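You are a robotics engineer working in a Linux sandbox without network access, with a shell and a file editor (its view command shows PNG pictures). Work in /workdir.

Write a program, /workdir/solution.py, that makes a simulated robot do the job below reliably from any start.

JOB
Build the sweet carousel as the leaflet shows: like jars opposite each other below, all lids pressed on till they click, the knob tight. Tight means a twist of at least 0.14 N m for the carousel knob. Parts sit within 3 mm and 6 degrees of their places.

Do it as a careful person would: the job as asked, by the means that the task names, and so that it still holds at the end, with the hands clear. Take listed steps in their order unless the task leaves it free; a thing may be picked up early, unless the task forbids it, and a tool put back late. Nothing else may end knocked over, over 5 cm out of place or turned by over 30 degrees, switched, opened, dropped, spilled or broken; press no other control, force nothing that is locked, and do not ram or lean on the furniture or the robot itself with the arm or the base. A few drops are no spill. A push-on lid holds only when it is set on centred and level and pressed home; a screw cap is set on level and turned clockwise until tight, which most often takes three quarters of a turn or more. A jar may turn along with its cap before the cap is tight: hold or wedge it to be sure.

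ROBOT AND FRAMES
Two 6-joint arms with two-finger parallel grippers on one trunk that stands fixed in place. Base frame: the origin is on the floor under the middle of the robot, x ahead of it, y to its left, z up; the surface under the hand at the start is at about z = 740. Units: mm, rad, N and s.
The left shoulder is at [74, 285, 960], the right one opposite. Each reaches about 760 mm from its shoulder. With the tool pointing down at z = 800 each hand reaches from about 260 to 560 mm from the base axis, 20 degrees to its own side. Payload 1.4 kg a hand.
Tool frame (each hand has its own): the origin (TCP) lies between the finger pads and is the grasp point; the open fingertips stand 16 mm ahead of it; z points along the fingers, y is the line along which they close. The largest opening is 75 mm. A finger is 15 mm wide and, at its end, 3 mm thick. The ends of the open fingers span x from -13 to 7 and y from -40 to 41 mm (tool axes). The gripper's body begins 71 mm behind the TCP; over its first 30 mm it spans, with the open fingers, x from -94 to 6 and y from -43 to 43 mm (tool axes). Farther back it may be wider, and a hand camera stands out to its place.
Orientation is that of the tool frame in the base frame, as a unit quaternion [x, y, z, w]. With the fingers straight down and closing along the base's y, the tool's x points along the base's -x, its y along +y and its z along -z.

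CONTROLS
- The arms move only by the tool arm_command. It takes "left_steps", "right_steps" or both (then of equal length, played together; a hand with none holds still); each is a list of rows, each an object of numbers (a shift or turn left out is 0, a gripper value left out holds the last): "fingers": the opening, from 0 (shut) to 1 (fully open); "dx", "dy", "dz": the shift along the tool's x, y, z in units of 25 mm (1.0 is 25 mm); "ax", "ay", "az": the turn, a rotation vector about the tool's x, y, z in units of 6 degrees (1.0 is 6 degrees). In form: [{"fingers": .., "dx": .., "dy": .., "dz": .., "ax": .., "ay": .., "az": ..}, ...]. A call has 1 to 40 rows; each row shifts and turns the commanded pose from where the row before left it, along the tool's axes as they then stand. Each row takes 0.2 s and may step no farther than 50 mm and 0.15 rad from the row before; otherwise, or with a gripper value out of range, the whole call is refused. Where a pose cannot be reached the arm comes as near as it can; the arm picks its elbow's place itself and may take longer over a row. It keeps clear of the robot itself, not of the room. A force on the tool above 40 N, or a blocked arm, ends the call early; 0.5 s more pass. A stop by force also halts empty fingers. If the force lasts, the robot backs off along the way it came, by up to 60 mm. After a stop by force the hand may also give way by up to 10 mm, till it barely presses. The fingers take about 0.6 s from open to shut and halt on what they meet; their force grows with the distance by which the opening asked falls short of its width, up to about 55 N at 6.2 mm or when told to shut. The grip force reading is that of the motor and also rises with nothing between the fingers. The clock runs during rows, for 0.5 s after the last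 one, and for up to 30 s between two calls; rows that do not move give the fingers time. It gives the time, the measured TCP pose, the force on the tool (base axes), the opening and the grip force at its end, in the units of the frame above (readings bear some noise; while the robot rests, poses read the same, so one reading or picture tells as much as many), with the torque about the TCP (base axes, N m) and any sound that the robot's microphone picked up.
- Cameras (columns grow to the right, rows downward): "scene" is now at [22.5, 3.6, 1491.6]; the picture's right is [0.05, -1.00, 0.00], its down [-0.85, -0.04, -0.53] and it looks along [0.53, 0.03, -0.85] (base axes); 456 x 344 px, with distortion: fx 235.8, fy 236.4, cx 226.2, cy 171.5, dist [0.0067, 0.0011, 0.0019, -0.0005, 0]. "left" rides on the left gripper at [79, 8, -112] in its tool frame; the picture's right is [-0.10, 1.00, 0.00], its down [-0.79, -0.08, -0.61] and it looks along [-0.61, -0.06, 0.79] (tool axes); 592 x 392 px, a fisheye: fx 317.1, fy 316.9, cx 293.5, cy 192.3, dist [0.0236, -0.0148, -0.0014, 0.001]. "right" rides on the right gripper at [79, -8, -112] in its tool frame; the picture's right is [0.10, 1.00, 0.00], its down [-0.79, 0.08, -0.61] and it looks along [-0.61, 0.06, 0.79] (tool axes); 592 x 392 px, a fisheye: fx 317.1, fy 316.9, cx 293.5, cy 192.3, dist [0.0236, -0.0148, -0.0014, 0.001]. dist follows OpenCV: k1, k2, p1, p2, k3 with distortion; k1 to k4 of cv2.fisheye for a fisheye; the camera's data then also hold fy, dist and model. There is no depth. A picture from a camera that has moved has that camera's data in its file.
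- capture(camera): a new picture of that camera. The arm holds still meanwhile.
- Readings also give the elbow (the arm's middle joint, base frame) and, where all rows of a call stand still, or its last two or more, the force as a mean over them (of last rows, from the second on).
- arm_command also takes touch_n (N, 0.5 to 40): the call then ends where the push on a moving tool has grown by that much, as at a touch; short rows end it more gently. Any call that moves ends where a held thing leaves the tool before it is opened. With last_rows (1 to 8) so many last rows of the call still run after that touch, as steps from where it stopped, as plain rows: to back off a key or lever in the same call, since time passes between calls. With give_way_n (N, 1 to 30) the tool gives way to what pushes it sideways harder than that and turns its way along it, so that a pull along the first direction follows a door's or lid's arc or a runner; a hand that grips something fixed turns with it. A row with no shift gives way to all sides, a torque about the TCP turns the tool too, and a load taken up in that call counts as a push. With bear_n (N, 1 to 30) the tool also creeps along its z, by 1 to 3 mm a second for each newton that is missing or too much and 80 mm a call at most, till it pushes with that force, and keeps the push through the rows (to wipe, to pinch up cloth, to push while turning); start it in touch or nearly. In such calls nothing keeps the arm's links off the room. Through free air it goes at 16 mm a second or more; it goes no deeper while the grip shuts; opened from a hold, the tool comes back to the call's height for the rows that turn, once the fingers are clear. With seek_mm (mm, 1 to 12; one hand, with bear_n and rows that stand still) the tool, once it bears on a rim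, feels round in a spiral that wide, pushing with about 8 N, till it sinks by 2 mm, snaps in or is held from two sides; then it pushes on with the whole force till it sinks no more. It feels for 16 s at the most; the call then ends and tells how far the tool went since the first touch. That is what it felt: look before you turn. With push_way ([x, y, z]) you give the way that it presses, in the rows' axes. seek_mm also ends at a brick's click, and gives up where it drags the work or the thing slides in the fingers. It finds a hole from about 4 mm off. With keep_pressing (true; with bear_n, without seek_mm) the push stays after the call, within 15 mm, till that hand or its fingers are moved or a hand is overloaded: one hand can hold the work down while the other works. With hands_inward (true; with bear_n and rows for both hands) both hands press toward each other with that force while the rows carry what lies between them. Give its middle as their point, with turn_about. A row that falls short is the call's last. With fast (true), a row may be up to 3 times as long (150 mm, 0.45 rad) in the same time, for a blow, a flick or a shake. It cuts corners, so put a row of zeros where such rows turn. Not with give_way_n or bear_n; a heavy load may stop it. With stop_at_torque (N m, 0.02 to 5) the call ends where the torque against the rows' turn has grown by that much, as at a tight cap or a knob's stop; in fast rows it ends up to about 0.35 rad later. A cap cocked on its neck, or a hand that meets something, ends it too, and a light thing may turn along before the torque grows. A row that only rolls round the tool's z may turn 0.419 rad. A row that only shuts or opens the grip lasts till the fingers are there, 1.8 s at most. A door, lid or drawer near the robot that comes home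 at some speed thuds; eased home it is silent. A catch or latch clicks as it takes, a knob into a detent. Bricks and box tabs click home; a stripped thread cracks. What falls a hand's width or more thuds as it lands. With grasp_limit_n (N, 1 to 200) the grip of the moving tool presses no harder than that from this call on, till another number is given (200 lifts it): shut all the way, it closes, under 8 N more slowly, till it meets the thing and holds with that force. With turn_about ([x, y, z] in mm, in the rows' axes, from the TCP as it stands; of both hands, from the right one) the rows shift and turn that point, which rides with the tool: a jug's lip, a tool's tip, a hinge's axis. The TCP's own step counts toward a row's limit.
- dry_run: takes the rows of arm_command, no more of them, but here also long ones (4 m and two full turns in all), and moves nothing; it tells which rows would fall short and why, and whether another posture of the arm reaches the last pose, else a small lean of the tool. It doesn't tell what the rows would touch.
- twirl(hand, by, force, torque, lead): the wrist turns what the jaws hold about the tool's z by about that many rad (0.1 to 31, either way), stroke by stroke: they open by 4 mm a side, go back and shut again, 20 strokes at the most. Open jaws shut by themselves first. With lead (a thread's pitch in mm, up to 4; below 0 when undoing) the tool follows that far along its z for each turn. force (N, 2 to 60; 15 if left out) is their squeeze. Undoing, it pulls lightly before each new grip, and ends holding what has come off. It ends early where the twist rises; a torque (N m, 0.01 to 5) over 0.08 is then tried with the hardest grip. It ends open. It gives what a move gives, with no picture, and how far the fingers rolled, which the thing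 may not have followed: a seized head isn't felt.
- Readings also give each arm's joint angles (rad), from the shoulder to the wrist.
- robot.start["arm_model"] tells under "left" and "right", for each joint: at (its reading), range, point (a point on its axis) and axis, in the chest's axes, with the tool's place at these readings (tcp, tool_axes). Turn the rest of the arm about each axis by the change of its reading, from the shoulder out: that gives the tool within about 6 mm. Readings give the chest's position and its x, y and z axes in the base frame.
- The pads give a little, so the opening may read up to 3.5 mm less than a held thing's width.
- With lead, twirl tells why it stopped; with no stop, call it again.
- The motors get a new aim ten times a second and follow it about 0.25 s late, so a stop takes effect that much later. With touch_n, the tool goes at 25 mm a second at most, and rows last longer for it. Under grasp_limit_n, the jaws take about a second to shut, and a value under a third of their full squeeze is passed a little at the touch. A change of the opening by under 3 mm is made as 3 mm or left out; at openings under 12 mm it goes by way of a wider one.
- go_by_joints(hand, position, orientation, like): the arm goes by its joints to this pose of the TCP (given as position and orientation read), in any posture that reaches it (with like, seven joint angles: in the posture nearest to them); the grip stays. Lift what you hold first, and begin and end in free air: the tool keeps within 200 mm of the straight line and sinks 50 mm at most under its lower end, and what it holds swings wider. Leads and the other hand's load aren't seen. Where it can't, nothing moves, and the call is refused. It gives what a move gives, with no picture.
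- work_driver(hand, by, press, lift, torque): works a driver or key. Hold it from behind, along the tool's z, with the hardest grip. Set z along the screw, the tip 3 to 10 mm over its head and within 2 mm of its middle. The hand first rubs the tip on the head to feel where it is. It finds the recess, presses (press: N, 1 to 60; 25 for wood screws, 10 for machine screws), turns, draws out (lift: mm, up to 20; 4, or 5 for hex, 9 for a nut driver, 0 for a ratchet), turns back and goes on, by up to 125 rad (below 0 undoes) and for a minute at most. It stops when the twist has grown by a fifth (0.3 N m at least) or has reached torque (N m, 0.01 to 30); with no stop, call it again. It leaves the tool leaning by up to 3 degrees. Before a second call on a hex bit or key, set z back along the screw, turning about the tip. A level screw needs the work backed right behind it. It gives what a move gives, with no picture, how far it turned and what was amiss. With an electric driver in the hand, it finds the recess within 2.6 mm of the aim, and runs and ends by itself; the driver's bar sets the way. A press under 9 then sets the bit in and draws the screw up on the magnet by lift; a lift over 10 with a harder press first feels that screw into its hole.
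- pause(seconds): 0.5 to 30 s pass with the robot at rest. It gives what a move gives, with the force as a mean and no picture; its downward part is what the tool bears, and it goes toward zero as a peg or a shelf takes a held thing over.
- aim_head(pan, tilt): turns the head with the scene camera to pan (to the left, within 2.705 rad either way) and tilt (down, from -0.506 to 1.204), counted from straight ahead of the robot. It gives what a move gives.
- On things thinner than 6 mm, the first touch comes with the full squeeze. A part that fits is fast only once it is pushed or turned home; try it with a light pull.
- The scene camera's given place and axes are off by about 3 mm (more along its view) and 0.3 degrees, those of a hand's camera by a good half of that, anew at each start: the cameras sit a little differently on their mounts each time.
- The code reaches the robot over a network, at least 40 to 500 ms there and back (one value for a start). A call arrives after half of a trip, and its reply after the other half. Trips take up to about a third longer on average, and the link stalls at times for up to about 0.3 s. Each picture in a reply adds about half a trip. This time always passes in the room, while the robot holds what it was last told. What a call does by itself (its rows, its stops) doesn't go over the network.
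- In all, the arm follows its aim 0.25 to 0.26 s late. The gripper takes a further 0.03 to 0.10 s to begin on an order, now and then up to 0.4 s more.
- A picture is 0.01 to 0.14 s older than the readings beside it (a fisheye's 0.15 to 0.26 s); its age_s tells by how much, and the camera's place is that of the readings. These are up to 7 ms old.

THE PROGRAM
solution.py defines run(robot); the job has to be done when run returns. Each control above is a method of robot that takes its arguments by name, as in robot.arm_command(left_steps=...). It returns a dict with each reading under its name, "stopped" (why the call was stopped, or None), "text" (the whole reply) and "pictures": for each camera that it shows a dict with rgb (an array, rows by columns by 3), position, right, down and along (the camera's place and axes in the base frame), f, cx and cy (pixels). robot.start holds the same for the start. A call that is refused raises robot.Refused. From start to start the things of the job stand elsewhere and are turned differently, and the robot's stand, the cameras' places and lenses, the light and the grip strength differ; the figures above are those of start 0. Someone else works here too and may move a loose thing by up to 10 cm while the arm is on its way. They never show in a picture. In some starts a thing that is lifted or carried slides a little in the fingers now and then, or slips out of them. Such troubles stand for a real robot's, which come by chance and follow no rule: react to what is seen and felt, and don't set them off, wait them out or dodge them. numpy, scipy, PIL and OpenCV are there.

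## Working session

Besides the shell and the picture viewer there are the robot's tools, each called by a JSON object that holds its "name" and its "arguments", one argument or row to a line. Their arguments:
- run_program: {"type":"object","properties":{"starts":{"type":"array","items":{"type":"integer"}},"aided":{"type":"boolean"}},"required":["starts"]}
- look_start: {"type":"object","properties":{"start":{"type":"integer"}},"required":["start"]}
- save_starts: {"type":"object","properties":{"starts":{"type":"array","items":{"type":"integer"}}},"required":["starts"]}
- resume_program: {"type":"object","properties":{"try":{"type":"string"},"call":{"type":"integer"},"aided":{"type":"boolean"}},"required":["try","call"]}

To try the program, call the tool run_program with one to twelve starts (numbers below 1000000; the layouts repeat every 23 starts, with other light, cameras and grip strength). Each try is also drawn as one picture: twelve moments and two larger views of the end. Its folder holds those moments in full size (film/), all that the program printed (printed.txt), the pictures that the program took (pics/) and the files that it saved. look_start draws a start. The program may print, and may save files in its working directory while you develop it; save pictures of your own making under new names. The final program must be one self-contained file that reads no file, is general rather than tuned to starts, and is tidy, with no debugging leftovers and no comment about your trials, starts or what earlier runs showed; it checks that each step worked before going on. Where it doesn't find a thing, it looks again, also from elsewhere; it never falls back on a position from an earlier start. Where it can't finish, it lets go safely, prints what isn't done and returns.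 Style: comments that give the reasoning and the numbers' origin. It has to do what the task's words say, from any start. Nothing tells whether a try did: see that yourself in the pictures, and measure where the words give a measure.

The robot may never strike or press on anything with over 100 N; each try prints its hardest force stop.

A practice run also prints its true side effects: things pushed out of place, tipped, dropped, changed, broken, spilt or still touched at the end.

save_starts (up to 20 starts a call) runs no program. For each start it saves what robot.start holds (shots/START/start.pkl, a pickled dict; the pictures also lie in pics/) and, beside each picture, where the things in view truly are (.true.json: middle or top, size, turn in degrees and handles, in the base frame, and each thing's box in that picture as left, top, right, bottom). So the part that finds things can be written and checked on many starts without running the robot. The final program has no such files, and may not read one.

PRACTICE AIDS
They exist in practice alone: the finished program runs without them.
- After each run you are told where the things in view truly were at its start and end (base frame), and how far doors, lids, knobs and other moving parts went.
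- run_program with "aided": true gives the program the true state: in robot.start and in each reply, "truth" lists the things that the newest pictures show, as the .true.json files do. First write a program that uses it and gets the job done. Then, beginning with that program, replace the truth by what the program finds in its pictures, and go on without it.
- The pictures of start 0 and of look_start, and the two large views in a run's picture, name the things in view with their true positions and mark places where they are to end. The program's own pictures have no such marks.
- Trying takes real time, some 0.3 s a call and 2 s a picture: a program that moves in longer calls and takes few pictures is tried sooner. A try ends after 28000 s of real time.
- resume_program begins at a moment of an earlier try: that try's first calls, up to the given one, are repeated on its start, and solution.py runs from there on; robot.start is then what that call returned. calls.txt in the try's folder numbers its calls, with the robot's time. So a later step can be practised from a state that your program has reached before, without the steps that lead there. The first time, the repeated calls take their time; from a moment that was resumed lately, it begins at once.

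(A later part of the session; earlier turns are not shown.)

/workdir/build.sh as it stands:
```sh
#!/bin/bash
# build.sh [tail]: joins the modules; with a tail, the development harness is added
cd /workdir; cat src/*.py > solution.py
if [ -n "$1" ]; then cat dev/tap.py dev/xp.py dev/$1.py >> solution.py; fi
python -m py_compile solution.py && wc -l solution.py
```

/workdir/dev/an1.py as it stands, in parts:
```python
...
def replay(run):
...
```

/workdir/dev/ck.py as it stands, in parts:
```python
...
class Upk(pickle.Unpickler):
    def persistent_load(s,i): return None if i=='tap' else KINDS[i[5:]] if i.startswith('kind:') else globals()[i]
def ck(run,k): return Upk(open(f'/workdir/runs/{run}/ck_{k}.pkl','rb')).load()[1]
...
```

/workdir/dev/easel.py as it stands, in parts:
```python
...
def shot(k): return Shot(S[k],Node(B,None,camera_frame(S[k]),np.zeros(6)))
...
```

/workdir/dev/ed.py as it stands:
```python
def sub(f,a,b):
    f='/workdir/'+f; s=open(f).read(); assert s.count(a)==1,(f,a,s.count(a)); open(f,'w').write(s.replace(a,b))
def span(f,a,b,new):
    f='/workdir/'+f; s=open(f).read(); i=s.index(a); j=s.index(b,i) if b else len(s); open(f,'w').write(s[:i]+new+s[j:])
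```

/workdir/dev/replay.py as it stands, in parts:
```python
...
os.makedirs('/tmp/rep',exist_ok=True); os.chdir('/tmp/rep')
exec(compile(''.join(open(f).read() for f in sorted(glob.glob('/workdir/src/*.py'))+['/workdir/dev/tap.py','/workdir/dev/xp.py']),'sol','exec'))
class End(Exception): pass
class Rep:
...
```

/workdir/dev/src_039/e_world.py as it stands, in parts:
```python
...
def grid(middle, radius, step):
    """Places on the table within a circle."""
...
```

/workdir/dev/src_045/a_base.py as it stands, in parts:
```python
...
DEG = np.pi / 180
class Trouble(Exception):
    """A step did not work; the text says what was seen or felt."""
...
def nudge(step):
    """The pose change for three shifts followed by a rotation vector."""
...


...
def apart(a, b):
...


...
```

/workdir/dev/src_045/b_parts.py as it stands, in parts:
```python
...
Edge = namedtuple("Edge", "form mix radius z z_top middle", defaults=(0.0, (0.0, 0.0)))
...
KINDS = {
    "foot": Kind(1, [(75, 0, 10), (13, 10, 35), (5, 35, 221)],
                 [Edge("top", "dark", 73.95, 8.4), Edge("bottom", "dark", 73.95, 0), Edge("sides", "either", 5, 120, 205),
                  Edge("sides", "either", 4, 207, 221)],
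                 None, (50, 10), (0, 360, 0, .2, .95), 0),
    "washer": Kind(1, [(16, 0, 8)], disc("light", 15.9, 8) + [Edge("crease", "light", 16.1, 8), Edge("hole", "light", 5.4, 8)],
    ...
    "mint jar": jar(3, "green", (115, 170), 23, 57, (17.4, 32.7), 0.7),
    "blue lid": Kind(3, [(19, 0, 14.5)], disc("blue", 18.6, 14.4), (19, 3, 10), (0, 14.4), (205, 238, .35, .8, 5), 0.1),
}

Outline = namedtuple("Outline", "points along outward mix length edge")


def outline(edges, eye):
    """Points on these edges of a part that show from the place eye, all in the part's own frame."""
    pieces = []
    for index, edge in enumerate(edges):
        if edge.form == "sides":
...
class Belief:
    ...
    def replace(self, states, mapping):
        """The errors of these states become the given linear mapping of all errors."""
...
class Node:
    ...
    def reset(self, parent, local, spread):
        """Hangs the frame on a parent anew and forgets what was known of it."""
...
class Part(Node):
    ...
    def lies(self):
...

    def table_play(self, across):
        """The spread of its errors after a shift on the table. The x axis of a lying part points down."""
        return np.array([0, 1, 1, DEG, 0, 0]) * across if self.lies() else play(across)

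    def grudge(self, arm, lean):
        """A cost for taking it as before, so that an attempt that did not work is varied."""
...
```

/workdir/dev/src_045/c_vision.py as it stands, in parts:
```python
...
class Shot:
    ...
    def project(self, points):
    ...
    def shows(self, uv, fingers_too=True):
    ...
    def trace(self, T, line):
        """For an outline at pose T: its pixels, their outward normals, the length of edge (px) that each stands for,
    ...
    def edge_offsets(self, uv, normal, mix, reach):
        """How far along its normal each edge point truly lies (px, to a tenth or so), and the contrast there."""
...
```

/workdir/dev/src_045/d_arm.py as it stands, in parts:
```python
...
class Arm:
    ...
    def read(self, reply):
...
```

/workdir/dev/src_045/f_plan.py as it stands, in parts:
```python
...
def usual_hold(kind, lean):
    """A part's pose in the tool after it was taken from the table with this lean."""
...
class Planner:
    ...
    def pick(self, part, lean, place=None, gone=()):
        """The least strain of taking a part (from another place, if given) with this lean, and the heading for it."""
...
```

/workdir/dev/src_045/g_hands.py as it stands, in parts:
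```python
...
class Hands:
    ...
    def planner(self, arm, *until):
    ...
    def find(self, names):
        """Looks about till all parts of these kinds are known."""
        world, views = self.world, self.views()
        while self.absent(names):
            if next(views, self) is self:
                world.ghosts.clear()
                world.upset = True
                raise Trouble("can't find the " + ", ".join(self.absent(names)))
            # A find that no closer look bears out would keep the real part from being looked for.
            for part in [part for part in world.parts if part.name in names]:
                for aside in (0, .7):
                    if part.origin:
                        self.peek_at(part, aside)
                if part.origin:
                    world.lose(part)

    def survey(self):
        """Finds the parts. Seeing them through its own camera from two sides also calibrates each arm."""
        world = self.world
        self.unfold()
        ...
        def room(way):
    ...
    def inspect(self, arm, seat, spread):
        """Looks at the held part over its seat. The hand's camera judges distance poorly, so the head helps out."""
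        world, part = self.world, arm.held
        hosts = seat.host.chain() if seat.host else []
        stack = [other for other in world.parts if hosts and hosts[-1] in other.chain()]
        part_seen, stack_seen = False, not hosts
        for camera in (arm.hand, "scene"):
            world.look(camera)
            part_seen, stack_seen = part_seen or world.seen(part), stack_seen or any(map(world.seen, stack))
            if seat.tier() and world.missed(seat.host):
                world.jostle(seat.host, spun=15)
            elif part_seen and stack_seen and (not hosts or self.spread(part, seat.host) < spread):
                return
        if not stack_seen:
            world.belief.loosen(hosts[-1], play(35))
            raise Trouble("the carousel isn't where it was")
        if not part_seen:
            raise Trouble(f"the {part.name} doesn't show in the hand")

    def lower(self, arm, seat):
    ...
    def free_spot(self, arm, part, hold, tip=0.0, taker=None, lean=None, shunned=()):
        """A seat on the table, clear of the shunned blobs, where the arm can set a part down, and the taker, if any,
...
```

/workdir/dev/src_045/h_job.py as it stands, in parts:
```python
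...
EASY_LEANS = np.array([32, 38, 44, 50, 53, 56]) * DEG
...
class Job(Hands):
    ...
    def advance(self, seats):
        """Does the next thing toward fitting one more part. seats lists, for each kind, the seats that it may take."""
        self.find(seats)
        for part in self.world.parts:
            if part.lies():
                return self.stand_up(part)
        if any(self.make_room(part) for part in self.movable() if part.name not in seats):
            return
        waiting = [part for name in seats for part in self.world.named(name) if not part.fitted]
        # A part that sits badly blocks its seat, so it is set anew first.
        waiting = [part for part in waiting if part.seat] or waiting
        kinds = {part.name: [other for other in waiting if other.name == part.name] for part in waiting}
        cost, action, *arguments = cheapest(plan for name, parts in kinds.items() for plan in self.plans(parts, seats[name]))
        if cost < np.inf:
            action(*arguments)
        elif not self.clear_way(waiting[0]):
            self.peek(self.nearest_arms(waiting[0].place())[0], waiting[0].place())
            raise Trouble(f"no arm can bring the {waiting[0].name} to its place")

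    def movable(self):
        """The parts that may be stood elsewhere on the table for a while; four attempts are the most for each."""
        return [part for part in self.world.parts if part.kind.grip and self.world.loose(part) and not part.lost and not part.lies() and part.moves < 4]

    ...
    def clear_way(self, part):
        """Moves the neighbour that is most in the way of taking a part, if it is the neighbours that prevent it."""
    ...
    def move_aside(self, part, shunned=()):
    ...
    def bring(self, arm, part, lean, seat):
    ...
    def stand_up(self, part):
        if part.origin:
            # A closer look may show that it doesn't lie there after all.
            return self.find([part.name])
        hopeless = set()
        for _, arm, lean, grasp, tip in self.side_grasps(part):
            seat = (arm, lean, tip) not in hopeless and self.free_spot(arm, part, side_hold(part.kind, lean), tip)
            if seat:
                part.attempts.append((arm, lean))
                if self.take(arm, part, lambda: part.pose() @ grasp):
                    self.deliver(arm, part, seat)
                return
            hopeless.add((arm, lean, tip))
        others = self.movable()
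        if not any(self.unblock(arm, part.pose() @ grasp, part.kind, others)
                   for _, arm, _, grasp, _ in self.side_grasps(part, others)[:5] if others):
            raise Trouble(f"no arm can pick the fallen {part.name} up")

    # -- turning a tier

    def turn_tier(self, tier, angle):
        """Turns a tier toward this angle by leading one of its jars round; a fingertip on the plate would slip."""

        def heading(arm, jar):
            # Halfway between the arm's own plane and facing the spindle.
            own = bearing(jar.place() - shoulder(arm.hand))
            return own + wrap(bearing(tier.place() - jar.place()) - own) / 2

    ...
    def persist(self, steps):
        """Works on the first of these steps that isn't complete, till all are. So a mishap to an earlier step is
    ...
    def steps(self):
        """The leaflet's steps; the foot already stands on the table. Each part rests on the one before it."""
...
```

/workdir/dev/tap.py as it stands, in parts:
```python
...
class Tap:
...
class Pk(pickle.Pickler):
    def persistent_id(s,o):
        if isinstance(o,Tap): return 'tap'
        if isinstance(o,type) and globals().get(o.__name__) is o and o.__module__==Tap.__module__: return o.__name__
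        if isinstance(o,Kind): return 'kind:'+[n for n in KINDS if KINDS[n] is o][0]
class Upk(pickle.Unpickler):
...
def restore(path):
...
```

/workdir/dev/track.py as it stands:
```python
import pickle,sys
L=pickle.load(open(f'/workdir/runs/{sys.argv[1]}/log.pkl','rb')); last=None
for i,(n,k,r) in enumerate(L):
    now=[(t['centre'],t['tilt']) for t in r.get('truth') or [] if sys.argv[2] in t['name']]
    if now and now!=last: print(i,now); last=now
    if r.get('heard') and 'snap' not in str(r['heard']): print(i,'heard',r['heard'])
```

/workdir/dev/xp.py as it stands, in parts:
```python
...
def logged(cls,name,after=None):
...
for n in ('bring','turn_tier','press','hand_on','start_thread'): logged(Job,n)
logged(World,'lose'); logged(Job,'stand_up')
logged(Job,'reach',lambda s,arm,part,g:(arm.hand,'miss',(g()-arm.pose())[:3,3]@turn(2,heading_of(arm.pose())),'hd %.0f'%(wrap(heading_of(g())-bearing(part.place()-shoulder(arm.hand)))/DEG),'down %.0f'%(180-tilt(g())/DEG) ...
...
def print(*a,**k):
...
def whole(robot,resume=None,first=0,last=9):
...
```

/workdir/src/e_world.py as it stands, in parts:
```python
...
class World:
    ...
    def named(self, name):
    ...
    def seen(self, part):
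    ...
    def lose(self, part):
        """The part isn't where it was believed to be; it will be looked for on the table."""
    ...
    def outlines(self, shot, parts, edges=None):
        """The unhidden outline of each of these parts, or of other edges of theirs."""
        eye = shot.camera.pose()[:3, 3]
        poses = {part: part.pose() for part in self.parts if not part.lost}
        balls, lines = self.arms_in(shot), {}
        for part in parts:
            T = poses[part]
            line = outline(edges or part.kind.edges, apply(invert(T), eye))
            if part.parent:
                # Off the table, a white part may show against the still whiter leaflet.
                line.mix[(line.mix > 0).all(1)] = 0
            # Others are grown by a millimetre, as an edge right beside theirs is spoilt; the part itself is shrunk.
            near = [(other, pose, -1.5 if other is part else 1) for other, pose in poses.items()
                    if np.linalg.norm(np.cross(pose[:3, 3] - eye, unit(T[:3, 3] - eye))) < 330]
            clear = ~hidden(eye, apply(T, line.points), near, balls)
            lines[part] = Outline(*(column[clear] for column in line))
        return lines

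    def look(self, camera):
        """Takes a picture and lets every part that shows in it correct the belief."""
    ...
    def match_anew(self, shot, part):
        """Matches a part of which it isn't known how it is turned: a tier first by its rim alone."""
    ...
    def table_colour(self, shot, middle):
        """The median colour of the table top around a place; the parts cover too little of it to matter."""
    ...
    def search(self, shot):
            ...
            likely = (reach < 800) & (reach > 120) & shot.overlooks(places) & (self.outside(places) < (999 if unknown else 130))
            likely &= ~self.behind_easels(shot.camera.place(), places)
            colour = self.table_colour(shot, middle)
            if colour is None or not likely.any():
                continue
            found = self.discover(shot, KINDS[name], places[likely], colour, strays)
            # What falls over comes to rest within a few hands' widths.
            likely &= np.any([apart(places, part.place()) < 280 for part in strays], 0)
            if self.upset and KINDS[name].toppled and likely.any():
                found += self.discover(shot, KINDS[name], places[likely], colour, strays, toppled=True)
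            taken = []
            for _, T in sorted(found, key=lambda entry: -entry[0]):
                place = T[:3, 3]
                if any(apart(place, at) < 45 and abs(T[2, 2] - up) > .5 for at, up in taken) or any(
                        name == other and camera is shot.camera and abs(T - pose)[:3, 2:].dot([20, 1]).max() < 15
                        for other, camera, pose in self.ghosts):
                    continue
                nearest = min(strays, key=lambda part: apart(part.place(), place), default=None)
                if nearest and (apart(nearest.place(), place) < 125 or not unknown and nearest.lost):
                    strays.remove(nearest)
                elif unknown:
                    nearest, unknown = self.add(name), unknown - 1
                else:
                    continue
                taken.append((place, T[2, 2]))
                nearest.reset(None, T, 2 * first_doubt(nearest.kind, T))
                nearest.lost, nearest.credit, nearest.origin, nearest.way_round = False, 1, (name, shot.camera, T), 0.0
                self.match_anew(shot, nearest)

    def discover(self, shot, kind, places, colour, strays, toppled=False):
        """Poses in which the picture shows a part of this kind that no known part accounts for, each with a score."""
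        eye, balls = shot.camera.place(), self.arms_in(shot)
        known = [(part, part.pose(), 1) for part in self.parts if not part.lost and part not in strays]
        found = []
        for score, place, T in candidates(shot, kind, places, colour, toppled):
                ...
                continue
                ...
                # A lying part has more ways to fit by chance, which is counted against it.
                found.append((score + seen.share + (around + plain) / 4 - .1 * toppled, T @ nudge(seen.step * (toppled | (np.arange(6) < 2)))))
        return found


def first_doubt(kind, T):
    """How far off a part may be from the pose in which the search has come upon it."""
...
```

View /workdir/v/a.png

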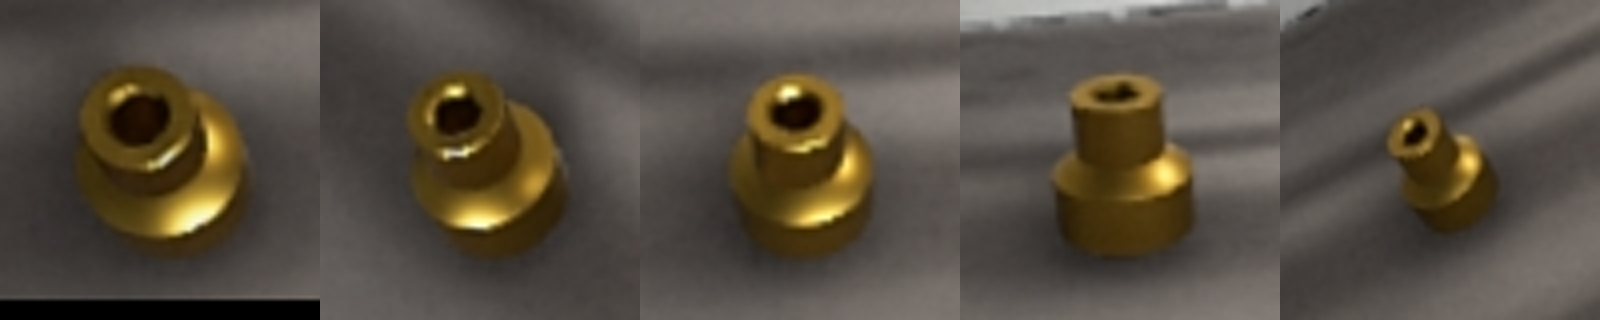

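```bash
cd /workdir && PYTHONPATH=dev python - <<'E'
from ed import *
sub('src/b_parts.py','''(205, 238, .35, .8, 5), 0.1),
}
''','''(205, 238, .35, .8, 5), 0.1),
}
# The knob is top-heavy, so after a tumble it may stand on its head. It is then taken for a part of another shape.
UPTURNED = {
    "knob": KINDS["knob"]._replace(
        solids=[(13.5, 0, 15), (8.3, 15, 32)], grip=(13.5, 3, 8), patch=(13.3, 8),
        edges=[Edge("top", "brass", 8.2, 32), Edge("bottom", "brass", 13.3, 2.5), Edge("sides", "brass", 13.3, 2.5, 13.5),
               Edge("top", "brass", 13.3, 13.5), Edge("sides", "brass", 8.2, 20, 32), Edge("hole", "light", 3.8, 32)]),
}
''')
sub('src/e_world.py','''            if self.upset and KINDS[name].toppled and likely.any():
                found += self.discover(shot, KINDS[name], places[likely], colour, strays, toppled=True)
            taken = []
            for _, T in sorted(found, key=lambda entry: -entry[0]):
                place = T[:3, 3]
                if any(apart(place, at) < 45 and abs(T[2, 2] - up) > .5 for at, up in taken) or any(
                        name == other and camera is shot.camera and abs(T - pose)[:3, 2:].dot([20, 1]).max() < 15
                        for other, camera, pose in self.ghosts):
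                    continue
''','''            if self.upset and KINDS[name].toppled and likely.any():
                found += self.discover(shot, KINDS[name], places[likely], colour, strays, toppled=True)
            if self.upset and name in UPTURNED and likely.any():
                found += self.discover(shot, UPTURNED[name], places[likely], colour, strays)
            taken = []
            for _, kind, T in sorted(found, key=lambda entry: -entry[0]):
                place = T[:3, 3]
                if any(apart(place, at) < 45 and abs(T[2, 2] - up) > .5 for at, up in taken) or any(
                        kind is other and camera is shot.camera and abs(T - pose)[:3, 2:].dot([20, 1]).max() < 15
                        for other, camera, pose in self.ghosts):
                    continue
''')
sub('src/e_world.py','''                nearest.reset(None, T, 2 * first_doubt(nearest.kind, T))
                nearest.lost, nearest.credit, nearest.origin, nearest.way_round = False, 1, (name, shot.camera, T), 0.0
''','''                nearest.reset(None, T, 2 * first_doubt(kind, T))
                nearest.kind, nearest.origin = kind, (kind, shot.camera, T)
                nearest.lost, nearest.credit, nearest.way_round = False, 1, 0.0
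''')
sub('src/e_world.py','''                found.append((score + seen.share + (around + plain) / 4 - .1 * toppled, T @ nudge(seen.step * (toppled | (np.arange(6) < 2)))))''',
'''                found.append((score + seen.share + (around + plain) / 4 - .1 * toppled, kind,
                              T @ nudge(seen.step * (toppled | (np.arange(6) < 2)))))''')
sub('src/e_world.py','''that no known part accounts for, each with a score."""''','''that no known part accounts for: (score, kind, pose)."""''')
sub('src/g_hands.py','''                world.lose(part)
            if part.lost or apart(part.place(), planned) > 12 or self.planner(arm).room(grasp(), opening, touched=(part, "table")) < 1:
''','''                world.lose(part)
            world.upset |= part.lost
            if (part.lost or part.kind is not kind or apart(part.place(), planned) > 12
                    or self.planner(arm).room(grasp(), opening, touched=(part, "table")) < 1):
''')
sub('src/g_hands.py','''        if not part_seen:
            raise Trouble(f"the {part.name} doesn't show in the hand")
''','''        # On the table, a part can also be set down by feel.
        world.upset |= not part_seen
        if hosts and not part_seen:
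            raise Trouble(f"the {part.name} doesn't show in the hand")
''')
sub('src/h_job.py','''            if part.lies():
                return self.stand_up(part)
''','''            if part.fallen():
                # A closer look may show that it hasn't fallen after all.
                return self.find([part.name]) if part.origin else self.stand_up(part) if part.lies() else self.lay_down(part)
''')
sub('src/h_job.py','''        if part.origin:
            # A closer look may show that it doesn't lie there after all.
            return self.find([part.name])
        hopeless''','''        hopeless''')
sub('src/h_job.py','''not part.lost and not part.lies() and part.moves < 4]''','''not part.lost
                and not part.fallen() and part.moves < 4]''')
sub('src/h_job.py','''    # -- turning a tier
''','''    def lay_down(self, part):
        """The wrist can't turn a part right over near the table, so one that stands on its head is first laid down.
        That leaves the hand tipped backward, the less so the more it leaned."""
        picks = [(self.planner(arm).pick(part, lean)[0] + part.grudge(arm, lean) - 3 * lean, arm, lean)
                 for arm in self.arms for lean in EASY_LEANS[2:]]
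        for cost, arm, lean in sorted(picks, key=lambda pick: pick[0]):
            seat = cost < np.inf and self.free_spot(arm, part, usual_hold(part.kind, lean), 80 * DEG)
            if seat:
                return self.bring(arm, part, lean, seat)
        if not self.clear_way(part) and not self.move_aside(part):
            raise Trouble(f"no arm can pick the upturned {part.name} up")

    # -- turning a tier
''')
sub('src/b_parts.py','''    def table_play(self, across):''','''    def fallen(self):
        return not self.lost and (self.lies() or self.kind is UPTURNED.get(self.name))

    def table_play(self, across):''')
sub('dev/tap.py',"""        if isinstance(o,Kind): return 'kind:'+[n for n in KINDS if KINDS[n] is o][0]""","""        if isinstance(o,Kind): return (['kind:'+n for n in KINDS if KINDS[n] is o]+['kinx:'+n for n in UPTURNED if UPTURNED[n] is o])[0]""")
sub('dev/tap.py',"""if i.startswith('kind:') else""","""if i.startswith('kind:') else UPTURNED[i[5:]] if i.startswith('kinx:') else""")
sub('dev/ck.py',"""if i.startswith('kind:') else""","""if i.startswith('kind:') else UPTURNED[i[5:]] if i.startswith('kinx:') else""")
sub('dev/xp.py',"logged(Job,'stand_up')","logged(Job,'stand_up'); logged(Job,'lay_down')")
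E
cat > dev/up1.py <<'E'
exec(open('/workdir/dev/replay.py').read())
# replays start 50 with the old decisions only as far as the pictures go: compares the three knob models in each picture
rep=Rep('045_start50'); TAP=Tap(rep)
job=TAP.job=restore('/workdir/runs/045_start50/ck_6.pkl'); w=job.world; k=w.named('knob')[0]; w.upset=True
w.lose(k); ims=[]
class R:
    def capture(s,camera): return rep.L[s.i][2]
    def pause(s,**k): return rep.L[s.i][2]
w.robot=r=R()
for i in range(313,420):
    n,kw,rp=rep.L[i]
    if n!='capture':
        for a in job.arms:
            if a.hand+'_steps' in kw: a.read(rp)
        continue
    r.i=i; TAP.n=i; cam=kw['camera']
    if not k.lost: w.lose(k)
    w.ghosts.clear(); w.upset=False; _s=w.search; w.search=lambda s:None; shot=w.look(cam); del w.search
    places=grid([474,301],60,3); col=w.table_colour(shot,np.array([474,301,740.]))
    if col is None or not shot.shows(shot.project(np.array([[474,301,756.]])))[0]: continue
    out=[]
    for nm,kind,top in (('up',KINDS['knob'],False),('lie',KINDS['knob'],True),('head',UPTURNED['knob'],False)):
        f=w.discover(shot,kind,places,col,[k],top)
        out.append(nm+' '+(' '.join('%.2f'%x[0] for x in f) or '-'))
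        if nm=='head' and f:
            T=f[0][2]; k.kind=kind; k.reset(None,T,2*first_doubt(kind,T)); k.lost=False; w.match_anew(shot,k); out.append('%s share %.2f'%(k.place(),k.sighting.share if k.sighting else -1))
            line=w.outlines(shot,[k])[k]; uv=shot.trace(k.pose(),line)[0]; c=uv.mean(0).astype(int)
            im=cv2.copyMakeBorder(shot.image[...,::-1].astype(np.uint8),40,40,40,40,0)[c[1]:c[1]+80,c[0]:c[0]+80]; im=cv2.resize(im,None,fx=4,fy=4,interpolation=cv2.INTER_CUBIC)
            for u in uv: cv2.circle(im,tuple(((u-c+40.5)*4-.5).round().astype(int).tolist()),1,(255,255,0),-1)
            ims.append(im[::-1,::-1])
    builtins.print(i,cam,*out)
cv2.imwrite('/workdir/v/a.png',np.vstack([np.hstack(ims[:5]),np.hstack(ims[5:10])]))
E
python dev/up1.py
```

```text
Traceback (most recent call last):
  File "/workdir/dev/up1.py", line 19, in <module>
    places=grid([474,301],60,3); col=w.table_colour(shot,np.array([474,301,740.]))
  File "sol", line 710, in grid
  File "sol", line 100, in apart
TypeError: list indices must be integers or slices, not tuple
```

View /workdir/v/a.png

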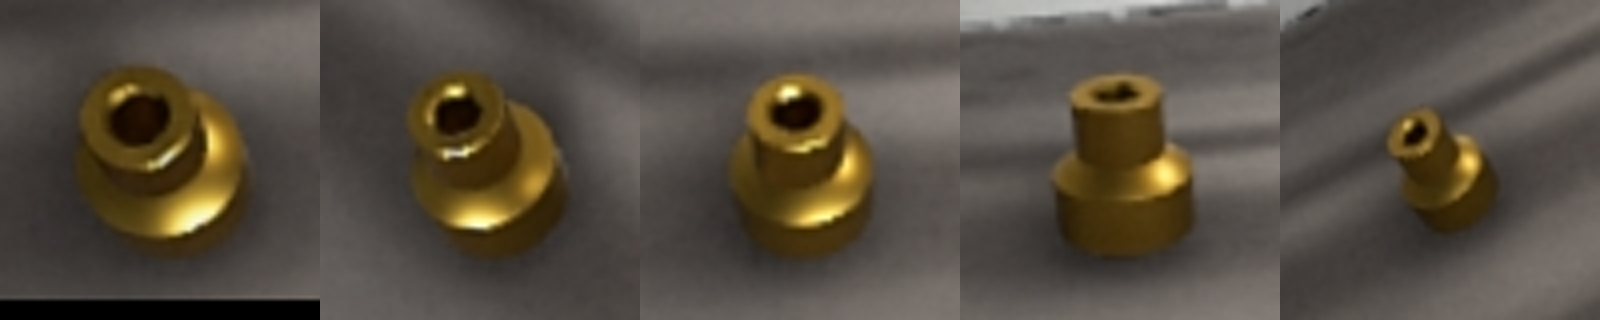

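```bash
cd /workdir && sed -i 's/grid(\[474,301\],60,3)/grid(np.array([474,301.]),60,3)/' dev/up1.py && python dev/up1.py
```

```text
314 left up - lie - head -
317 scene up - lie - head -
319 left up - lie - head 2.13 [476.8 297.6 740. ] share 0.52
321 left up - lie 1.74 head 2.16 [476.3 297.7 740. ] share 0.68
323 scene up 2.29 lie 2.17 head 2.33 [475.6 297.2 740. ] share 0.94
329 left up 1.80 lie 1.87 head 2.23 [477.  297.8 740. ] share 0.83
331 left up 1.65 lie 1.64 1.39 head 2.16 [477.1 298.5 740. ] share 0.97
333 left up - lie 1.78 head 2.20 [476.5 297.6 740. ] share 0.64
335 left up - lie - head 2.13 [477.9 297.7 740. ] share 0.91
337 left up - lie - head 1.76 [478.1 297.4 740. ] share 0.48
338 scene up - lie - head -
340 left up - lie 1.87 head 2.22 [476.8 297.5 740. ] share 0.70
342 left up 1.65 lie 1.86 head 2.23 [476.3 297.7 740. ] share 0.73
344 left up - lie 1.83 head 2.21 [476.8 297.7 740. ] share 0.64
346 left up - lie - head 2.19 [476.9 297.7 740. ] share 0.77
347 scene up - lie - head -
349 left up - lie 1.83 head 2.20 [476.7 297.5 740. ] share 0.64
351 left up - lie 1.80 head 2.18 [476.2 297.7 740. ] share 0.67
353 scene up 2.29 lie 2.18 head 2.34 [475.6 297.3 740. ] share 0.94
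355 left up - lie 1.81 head 2.20 [476.9 297.4 740. ] share 0.70
357 left up - lie - head 2.15 [477.7 297.8 740. ] share 0.89
359 left up - lie - head 1.90 [477.9 297.4 740. ] share 0.47
360 scene up - lie - head -
362 left up - lie 1.78 1.41 head 2.21 [476.7 297.4 740. ] share 0.65
364 left up - lie 1.87 head 2.21 [476.4 297.7 740. ] share 0.68
366 scene up 2.28 lie 2.26 head 2.34 [475.3 297.8 740. ] share 0.90
372 left up - lie 1.92 head 2.21 [477.1 298.  740. ] share 0.89
374 left up 1.78 lie 1.81 1.42 head 2.19 [477.1 298.6 740. ] share 0.97
376 left up - lie 1.78 head 2.20 [476.3 297.6 740. ] share 0.69
378 left up - lie - head 2.16 [477.1 297.8 740. ] share 0.88
380 left up - lie - head 1.88 [477.6 297.3 740. ] share 0.52
381 scene up - lie - head -
383 left up - lie 1.82 head 2.21 [476.5 297.5 740. ] share 0.69
385 left up - lie 1.71 head 2.17 [476.1 297.7 740. ] share 0.70
387 scene up 2.28 lie 2.26 head 2.34 [475.7 297.5 740. ] share 0.94
393 left up - lie 1.83 head 2.22 [476.9 297.9 740. ] share 0.90
395 left up 1.71 lie 1.89 1.47 head 2.22 [477.2 298.6 740. ] share 0.94
397 left up - lie 1.78 head 2.19 [476.2 297.7 740. ] share 0.66
399 left up - lie - head 2.20 [477.2 297.9 740. ] share 0.93
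401 left up - lie - head 1.87 [477.9 297.6 740. ] share 0.47
402 scene up - lie - head -
404 left up - lie 1.86 head 2.21 [476.4 297.5 740. ] share 0.67
406 left up - lie 1.84 head 2.18 [476.  297.7 740. ] share 0.73
408 scene up 2.27 lie 2.27 head 2.34 [475.7 297.6 740. ] share 0.94
414 left up - lie 1.80 head 2.19 [477.6 298.  740. ] share 0.91
416 left up 1.72 lie 1.42 head 2.18 [477.5 298.6 740. ] share 0.97
418 left up - lie 1.82 head 2.19 [476.1 297.8 740. ] share 0.68
```

View /workdir/v/a.png

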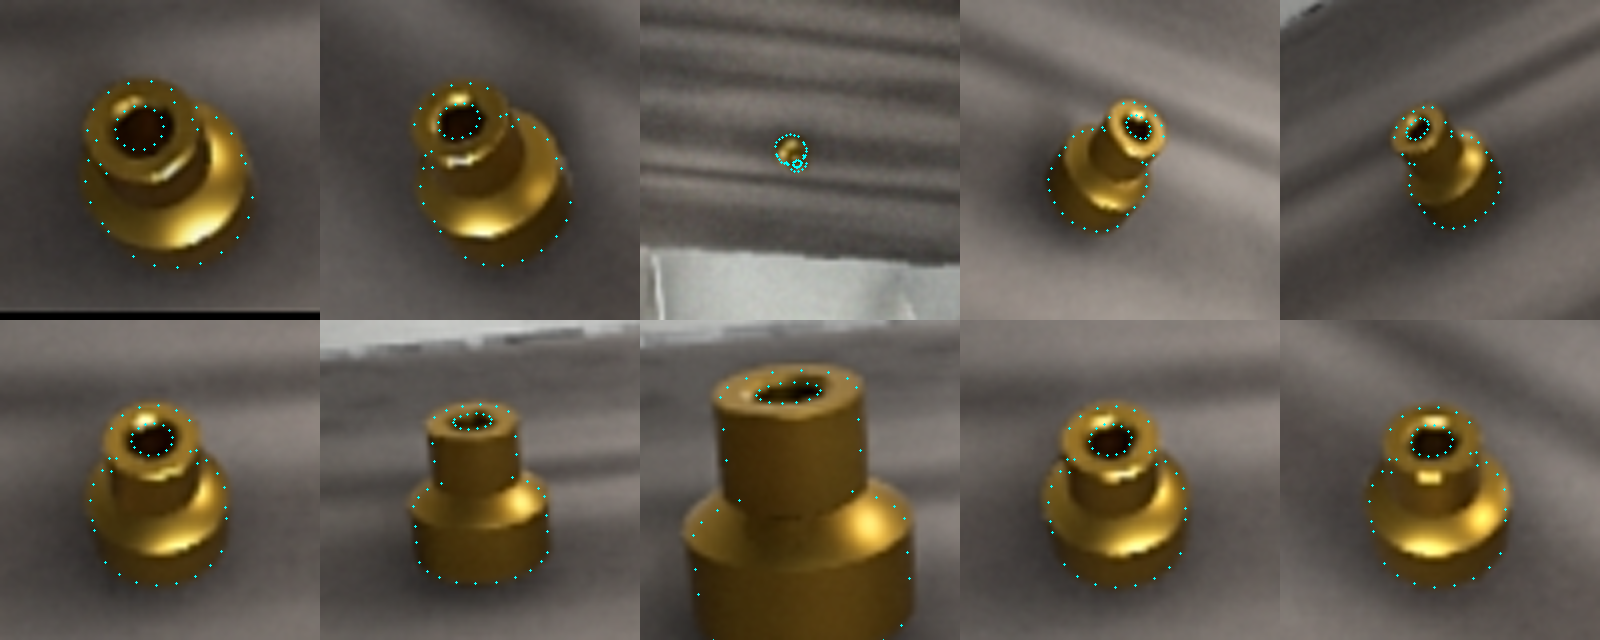

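```bash
cd /workdir && cat > dev/up2.py <<'E'
src=open('/workdir/dev/up1.py').read()
src=src.replace("            ims.append(im[::-1,::-1])","""            uv,nrm,ln,rate=shot.trace(k.pose(),line); sh=shot.shows(uv); off,con=shot.edge_offsets(uv,nrm,line.mix,4); sc=np.linalg.norm(k.place()-shot.camera.place())/317
            if cam!='scene': OFF.append([np.median(off[sh&(line.edge==e)&(con>10)])*sc if (sh&(line.edge==e)&(con>10)).sum()>1 else np.nan for e in range(6)]+[sc*317,k.sighting.share])
            ims.append(im[::-1,::-1])""").replace("    builtins.print(i,cam,*out)\n","").replace("for nm,kind,top in (('up',KINDS['knob'],False),('lie',KINDS['knob'],True),('head',UPTURNED['knob'],False))","for nm,kind,top in (('head',UPTURNED['knob'],False),)")
OFF=[]; exec(src); O=np.array(OFF); np.set_printoptions(precision=2); builtins.print(O[:12]); builtins.print(np.nanmedian(O,0), O[:,-1].min())
E
python dev/up2.py
```

```text
[[  0.43   0.53   0.36   1.03    nan  -1.06 232.51   0.52]
 [  0.39   0.17  -0.02   0.85  -0.14  -0.31 256.47   0.68]
 [  0.24   0.3    0.55   0.93   0.66  -0.97 386.29   0.83]
 [  0.49   0.19   0.28   0.66   0.65  -0.32 412.3    0.97]
 [  0.38   0.23   0.18   1.     0.27  -1.06 261.97   0.64]
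 [  0.16   0.06   0.42   0.64   0.66  -0.34 267.21   0.91]
 [  0.58   0.05   0.7    1.17   0.79  -0.22 166.14   0.48]
 [  0.48   0.14   0.3    1.23   0.02  -0.8  259.69   0.7 ]
 [  0.45   0.16   0.12   1.14  -0.52  -0.36 261.28   0.73]
 [  0.41   0.22   0.16   1.    -0.56  -0.82 262.72   0.64]
 [  0.35   0.25   0.17   1.15   0.42  -0.74 254.52   0.77]
 [  0.38   0.19   0.25   1.15  -0.61  -1.03 262.08   0.64]]
[  0.4    0.18   0.28   1.     0.43  -0.71 261.28   0.7 ] 0.4660858805322003
```

```bash
cd /workdir && PYTHONPATH=dev python - <<'E'
from ed import *
sub('src/b_parts.py','''        edges=[Edge("top", "brass", 8.2, 32), Edge("bottom", "brass", 13.3, 2.5), Edge("sides", "brass", 13.3, 2.5, 13.5),
               Edge("top", "brass", 13.3, 13.5), Edge("sides", "brass", 8.2, 20, 32), Edge("hole", "light", 3.8, 32)]),''',
'''        edges=[Edge("top", "brass", 8.6, 32), Edge("bottom", "brass", 13.5, 2.5), Edge("sides", "brass", 13.7, 2.5, 13.5),
               Edge("top", "brass", 13.9, 14.3), Edge("sides", "brass", 8.7, 23, 32), Edge("hole", "light", 4.4, 32)]),''')
E
python dev/up2.py; cat > dev/t19.py <<'E'
def main(robot): whole(robot,'/workdir/runs/045_start50/ck_6.pkl',6,7)
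E
./build.sh t19
```

```text
[[  0.24   0.14  -0.11   0.31    nan  -0.39 232.47   0.8 ]
 [  0.04   0.04  -0.42   0.2    0.32   0.34 256.72   0.92]
 [  0.05   0.1    0.13   0.26   0.23  -0.46 386.41   0.96]
 [  0.14  -0.01  -0.14  -0.14   0.08   0.36 412.34   0.93]
 [  0.06   0.02  -0.23   0.28   0.15  -0.46 261.99   0.88]
 [ -0.01  -0.09  -0.    -0.24   0.08  -0.01 267.3    1.  ]
 [  0.15   0.06   0.29   0.17   0.22   0.09 166.32   0.89]
 [  0.04   0.01  -0.11   0.36   0.18  -0.2  259.8    0.88]
 [  0.03   0.03  -0.29   0.29  -0.16   0.23 261.52   0.86]
 [  0.06   0.02  -0.18   0.25   0.17  -0.29 262.86   0.91]
 [  0.05   0.1   -0.2    0.15  -0.05  -0.24 254.68   0.97]
 [  0.03  -0.01  -0.17   0.32   0.15  -0.44 262.18   0.88]]
[  0.05   0.03  -0.11   0.22   0.18  -0.2  261.52   0.92] 0.7951922309380692
2561 solution.py
```

{"name": "resume_program", "arguments": {
  "try": "045_start50",
  "call": 312,
  "aided": true
}}

```text
start 50: the program ran to its end; ended at 1061 s after 133 calls; force stops 0; side effects: none; picture: runs/046_start50/film.png
truly, at the start (base frame, mm): carousel foot middle [493.0, 33.0, 850.0], turned -83.0 degrees; nylon washer middle [296.0, 106.0, 744.0], turned -81.0 degrees; large carousel tier middle [383.0, 448.0, 755.0], turned 173.0 degrees; lemon drop jar middle [466.0, -118.0, 774.0], turned -90.0 degrees; grape drop jar middle [626.0, 32.0, 774.0], turned 99.0 degrees; lemon drop jar middle [375.0, -158.0, 774.0], turned 129.0 degrees; grape drop jar middle [538.0, -306.0, 774.0], turned -62.0 degrees; small carousel tier middle [336.0, 226.0, 770.0], turned -91.0 degrees; mint drop jar middle [543.0, -141.0, 768.0], turned -23.0 degrees; mint drop jar middle [460.0, -209.0, 768.0], turned -101.0 degrees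; mint drop jar middle [418.0, -433.0, 768.0], turned -130.0 degrees; spindle sleeve middle [486.0, 182.0, 777.0], turned -131.0 degrees; large jar lid middle [239.0, -146.0, 747.0], turned 161.0 degrees; large jar lid middle [276.0, -234.0, 747.0], turned -167.0 degrees; large jar lid middle [500.0, -407.0, 747.0], turned -166.0 degrees; large jar lid middle [277.0, -308.0, 747.0], turned 44.0 degrees
truly, at the end (base frame, mm): large carousel tier middle [493.0, 34.0, 798.0], turned 166.0 degrees; lemon drop jar middle [548.0, 66.0, 820.0], turned 76.0 degrees; grape drop jar middle [460.0, 89.0, 820.0], turned 119.0 degrees; lemon drop jar middle [440.0, 1.0, 820.0], turned -160.0 degrees; small carousel tier middle [494.0, 33.0, 918.0], turned -94.0 degrees; mint drop jar middle [543.0, -141.0, 768.0], turned -23.0 degrees; mint drop jar middle [460.0, -209.0, 768.0], turned -101.0 degrees; mint drop jar middle [418.0, -433.0, 768.0], turned -130.0 degrees; large jar lid middle [460.0, 89.0, 853.0], turned -86.0 degrees; large jar lid middle [440.0, 1.0, 854.0], turned 150.0 degrees; small jar lid middle [266.0, -61.0, 747.0], turned -151.0 degrees; small jar lid middle [363.0, -22.0, 747.0], turned -58.0 degrees; small jar lid middle [355.0, -311.0, 747.0], turned -64.0 degrees; carousel knob middle [493.0, 33.0, 965.0], turned -125.0 degrees
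445 1061s end
```

```bash
cd /workdir && grep -v "stroke\| in \[" runs/046_start50/trace.txt | cut -c1-170 | head -70; python dev/track.py 046_start50 knob | head
```

```text
[312 0s] bring left kk0[535 252 740] 38 seat[496  30 957]
[314 669s]   look left wl0:0.0/0 n 9
[316 672s]   look left kk0:0.0/0 n 5
[316 672s] lose kk0[535 252 740]
[316 672s]   reach left miss [  0.6   0.7 -22.9] hd -0 down 38 q3 1.87 
[317 672s]   look scene  n 12
[319 675s]   look left kk0:0.8/0*74 n 9
[321 677s]   look left  n 8
[321 677s] lay_down kk0[476 298 740]
[321 677s] bring left kk0[476 298 740] 50 seat[382 243 740]
[323 681s]   look left  n 13
[325 684s]   look left  n 7
[326 686s]   reach left miss [-0.6  0.7 -1.7] hd -0 down 50 q3 2.39 
[330 696s]   look left kk0:0.8/0 n 2
[330 696s]   inspect [ 1.1 -7.6 42.4] sd 0.00 tilt 79.3  
[332 699s]   lower [-2.8 -7.2 12.1] hd 90 q3 1.84
[334 702s] lose kk0[380 236 740]
[335 702s]   look scene  n 12
[337 708s]   look left kk0:1.0/0*40 n 8
[339 710s]   look left  n 10
[339 710s] stand_up kk0[387 275 749]
[343 729s]   look right wl3:0.6/0 n 3
[345 731s]   look right  n 1
[346 733s]   reach right miss [-1.5 -0.3 -2.4] hd 25 down 49 q3 1.04 
[351 746s]   look right  n 2
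[352 746s]   look scene  n 9
[352 746s]   inspect [ 5.1  2.6 28.6] sd 0.00 tilt 4.5  
[354 749s]   lower [ 0.5  0.3 -2.7] hd -7 q3 1.71
[356 752s] bring right kk0[ 283 -182  740] 38 seat[496  30 957]
[358 759s]   look right  n 12
[360 762s]   look right  n 9
[361 764s]   reach right miss [-0.5  0.  -0.8] hd 31 down 38 q3 2.82 
[365 773s]   look right kk0:0.6/0 n 2
[365 773s]   inspect [-3.8  0.9 28.5] sd 0.50 tilt 0.7  err[ 2.4 -3.3  0.5] t0
[367 774s]   look right kk0:0.6/0 n 2
[367 774s]   inspect [ 1.9 -1.8 10. ] sd 0.45 tilt 0.7  err[ 2.4 -3.3  0.5] t0
[370 779s]   lower [-0.   0.  -0.7] hd 0 q3 1.03
[370 779s] start_thread right seat[495  30 957]
[374 785s]   look right  n 2
[374 785s]   fitted kk0 [ 0.6 -0.1 -0.2] tilt 2.3 share 0.89 
[377 804s]   look left  n 2
[397 880s]   look left kk0:0.0/0 n 1
[416 954s]   look left kk0:0.0/0 n 1
[435 1028s]   look left kk0:0.0/0 n 1
[444 1054s]   spin st0 -1
[444 1054s]   look left  n 3
[444 1054s]   fitted kk0 [ 0.2 -0.1  0.1] tilt 0.6 share 0.86 err[ 2.1 -3.   0.1] t0
[444 1054s] PRINT Done the knob
[444 1054s] CHECKPOINT 7
[445 1061s] PRINT end
65 [([493.0, 33.0, 973.0], 0)]
68 [([493.0, 33.0, 972.0], 0)]
77 [([493.0, 33.0, 971.0], 0)]
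83 [([493.0, 33.0, 970.0], 0)]
93 [([493.0, 33.0, 969.0], 0)]
99 [([493.0, 33.0, 968.0], 0)]
109 [([493.0, 33.0, 967.0], 0)]
115 [([493.0, 33.0, 966.0], 0)]
125 [([493.0, 33.0, 965.0], 0)]
```

```bash
cd /workdir && cat > dev/up3.py <<'E'
import sys
RUNS=sys.argv[1:]
exec(open('/workdir/dev/replay.py').read())
if os.environ.get('K'): exec(os.environ['K'])
ims=[]; OFF=[]; _l=World.look
def look(s,cam):
    shot=_l(s,cam)
    for k in s.named('knob'):
        if cam!='scene' and k.sighting and not k.lost and not k.fallen() and np.linalg.norm(k.place()-shot.camera.place())<215:
            line=s.outlines(shot,[k])[k]; uv,nrm,ln,rate=shot.trace(k.pose(),line); sh=shot.shows(uv,k.parent is not shot.camera.parent); off,con=shot.edge_offsets(uv,nrm,line.mix,4); sc=np.linalg.norm(k.place()-shot.camera.place())/317
            OFF.append([np.median(off[sh&(line.edge==e)&(con>10)])*sc if (sh&(line.edge==e)&(con>10)).sum()>1 else np.nan for e in range(len(k.kind.edges))]+[sc*317,k.sighting.share])
            c=uv.mean(0).astype(int); im=cv2.copyMakeBorder(shot.image[...,::-1].astype(np.uint8),50,50,50,50,0)[c[1]:c[1]+100,c[0]:c[0]+100]; im=cv2.resize(im,None,fx=3,fy=3,interpolation=cv2.INTER_CUBIC)
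            for u in uv[sh]: cv2.circle(im,tuple(((u-c+50.5)*3-.5).round().astype(int).tolist()),1,(255,255,0),-1)
            ims.append(im[::-1,::-1])
    return shot
World.look=look
for run in RUNS:
    rep=Rep(run); TAP=Tap(rep); job=TAP.job=restore(f'/workdir/runs/{run}/ck_6.pkl'); rep.i=TAP.n
    try: job.persist(job.steps()[:7])
    except End as e: builtins.print('diverged',e)
O=np.array(OFF); np.set_printoptions(precision=2); builtins.print(O[:24]); builtins.print(np.nanmedian(O,0),O[:,-1].mean())
ims=(ims+[0*ims[0]]*15)[:15]; cv2.imwrite('/workdir/v/a.png',np.vstack([np.hstack(ims[i:i+5]) for i in (0,5,10)]))
E
python dev/up3.py 045_start46 045_start47 045_start48
```

```text
[[ -0.45   0.44   0.13   0.29 170.82   0.62]
 [ -0.34   0.2   -0.12   0.74 157.21   0.55]
 [ -0.42   0.23  -0.03   0.78 157.28   0.56]
 [ -0.51   0.31  -0.18   0.39 167.73   0.86]
 [   nan   0.53   0.17   0.31 148.56   0.49]
 [   nan   0.43   0.15   0.18 148.55   0.73]
 [   nan   0.43   0.14   0.26 148.35   0.79]
 [ -0.16   0.44  -0.41   0.63 201.96   0.81]
 [  0.27   0.49   0.18   0.65 165.67   0.63]
 [ -0.1   -0.01   0.     0.89 152.55   0.61]
 [ -0.29   0.35  -0.04   0.97 152.59   0.56]
 [ -0.45   0.36  -0.21   0.53 167.34   0.55]
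 [   nan   0.54   0.06   0.61 144.28   0.71]
 [   nan   0.54   0.25   0.48 145.16   0.52]
 [   nan   0.68   0.05   0.5  143.86   0.58]
 [  0.11   0.3    0.11   0.89 198.41   0.81]
 [ -0.24   0.39   0.14   0.46 171.8    0.66]
 [  0.08   0.3    0.05   0.73 157.87   0.78]
 [ -0.03   0.25   0.04   0.53 157.87   0.82]
 [ -0.68   0.38   0.01   0.72 171.51   0.51]
 [   nan   0.44   0.15   0.57 152.09   0.58]
 [   nan   0.45   0.09   0.64 150.94   0.58]
 [   nan   0.49   0.16   0.57 152.07   0.58]
 [  0.04   0.48   0.08   0.6  210.35   0.8 ]]
[ -0.24   0.43   0.07   0.59 157.25   0.61] 0.6541876300306239
```

View /workdir/v/a.png

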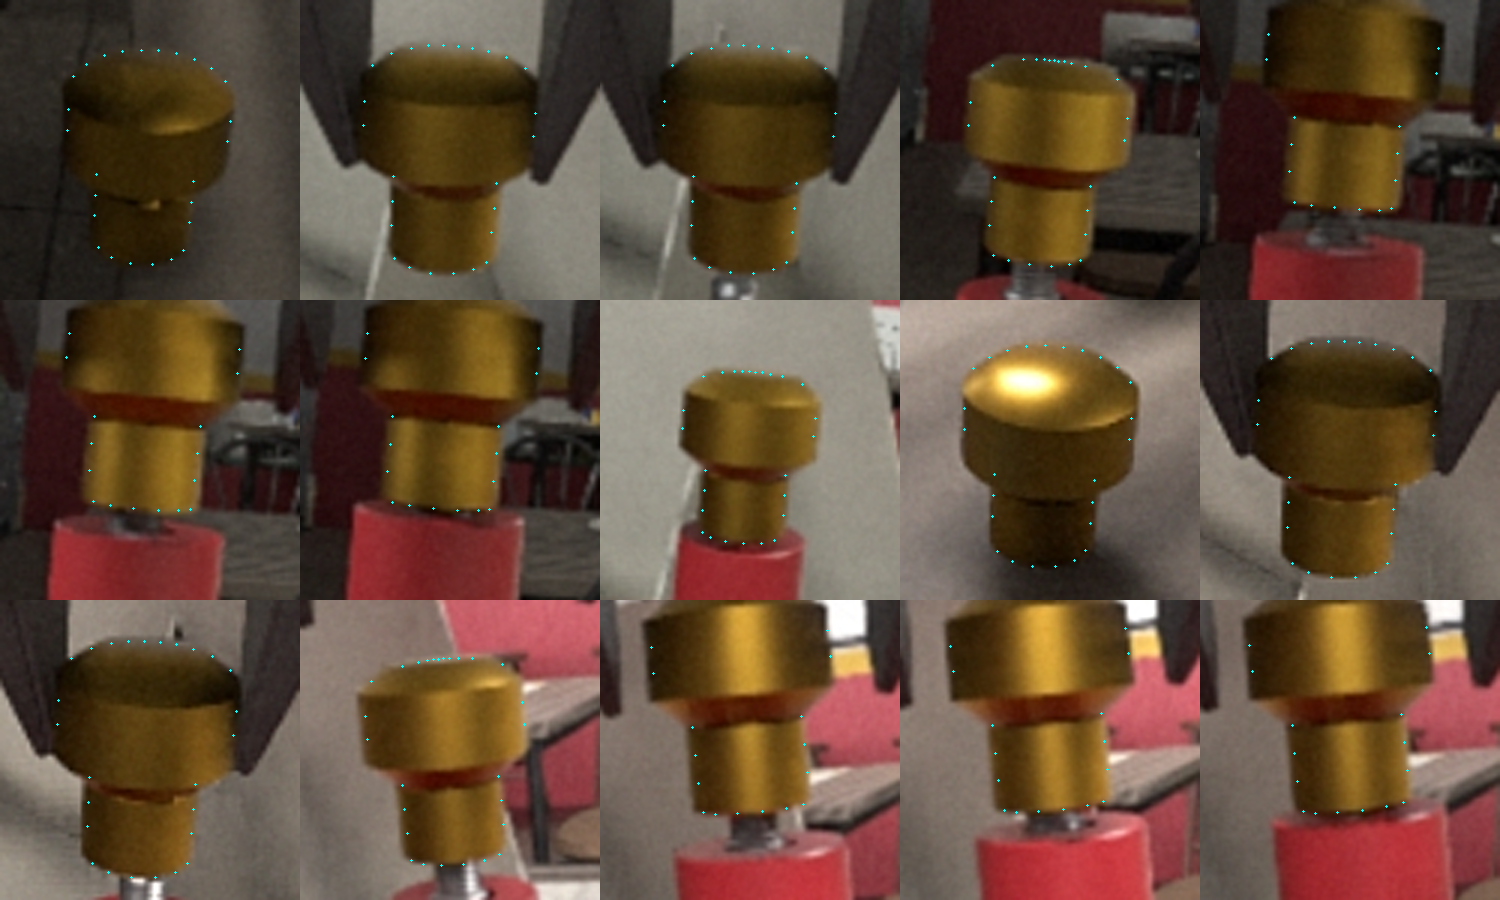

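```bash
cd /workdir && cat > /tmp/k.sh <<'E'
K="KINDS['knob'].edges[:]=[Edge('dome','brass',$1,$2,$3),Edge('sides','brass',$4,17.5,28),Edge('bottom','brass',$5,0),Edge('sides','brass',$6,0,14)]" OMP_NUM_THREADS=1 python dev/up3.py 045_start46 045_start47 045_start48 045_start49 045_start51 | tail -1
E
(sh /tmp/k.sh 13.5 28 33.2 13.9 8.6 8.9; sh /tmp/k.sh 13.8 27.5 33 14 8.8 9) & (sh /tmp/k.sh 13.3 28.7 33.2 13.85 8.5 8.85 | sed 's/^/B /';  sh /tmp/k.sh 13.3 28 32.8 13.85 8.5 8.85| sed 's/^/C /'); wait
```

```text
[  0.06  -0.2   -0.05  -0.19 157.52   0.91] 0.8833792435119587
B [  0.    -0.15  -0.02  -0.13 157.47   0.92] 0.9039395908986834
[  0.14  -0.27  -0.07  -0.28 157.92   0.85] 0.8489033992412239
C [  0.25  -0.13  -0.    -0.13 157.75   0.91] 0.8660425274073076
```

```bash
cd /workdir && (sh /tmp/k.sh 13.3 28.7 33.3 13.72 8.5 8.72) & (cd /workdir; sh /tmp/k.sh 13.0 29.2 33.2 13.72 8.4 8.72 | sed 's/^/B /'); wait
```

```text
B [  0.02  -0.01   0.04  -0.01 157.51   0.92] 0.8997868579345726
[ -0.01  -0.01   0.04  -0.01 157.49   0.93] 0.9076091333138715
```

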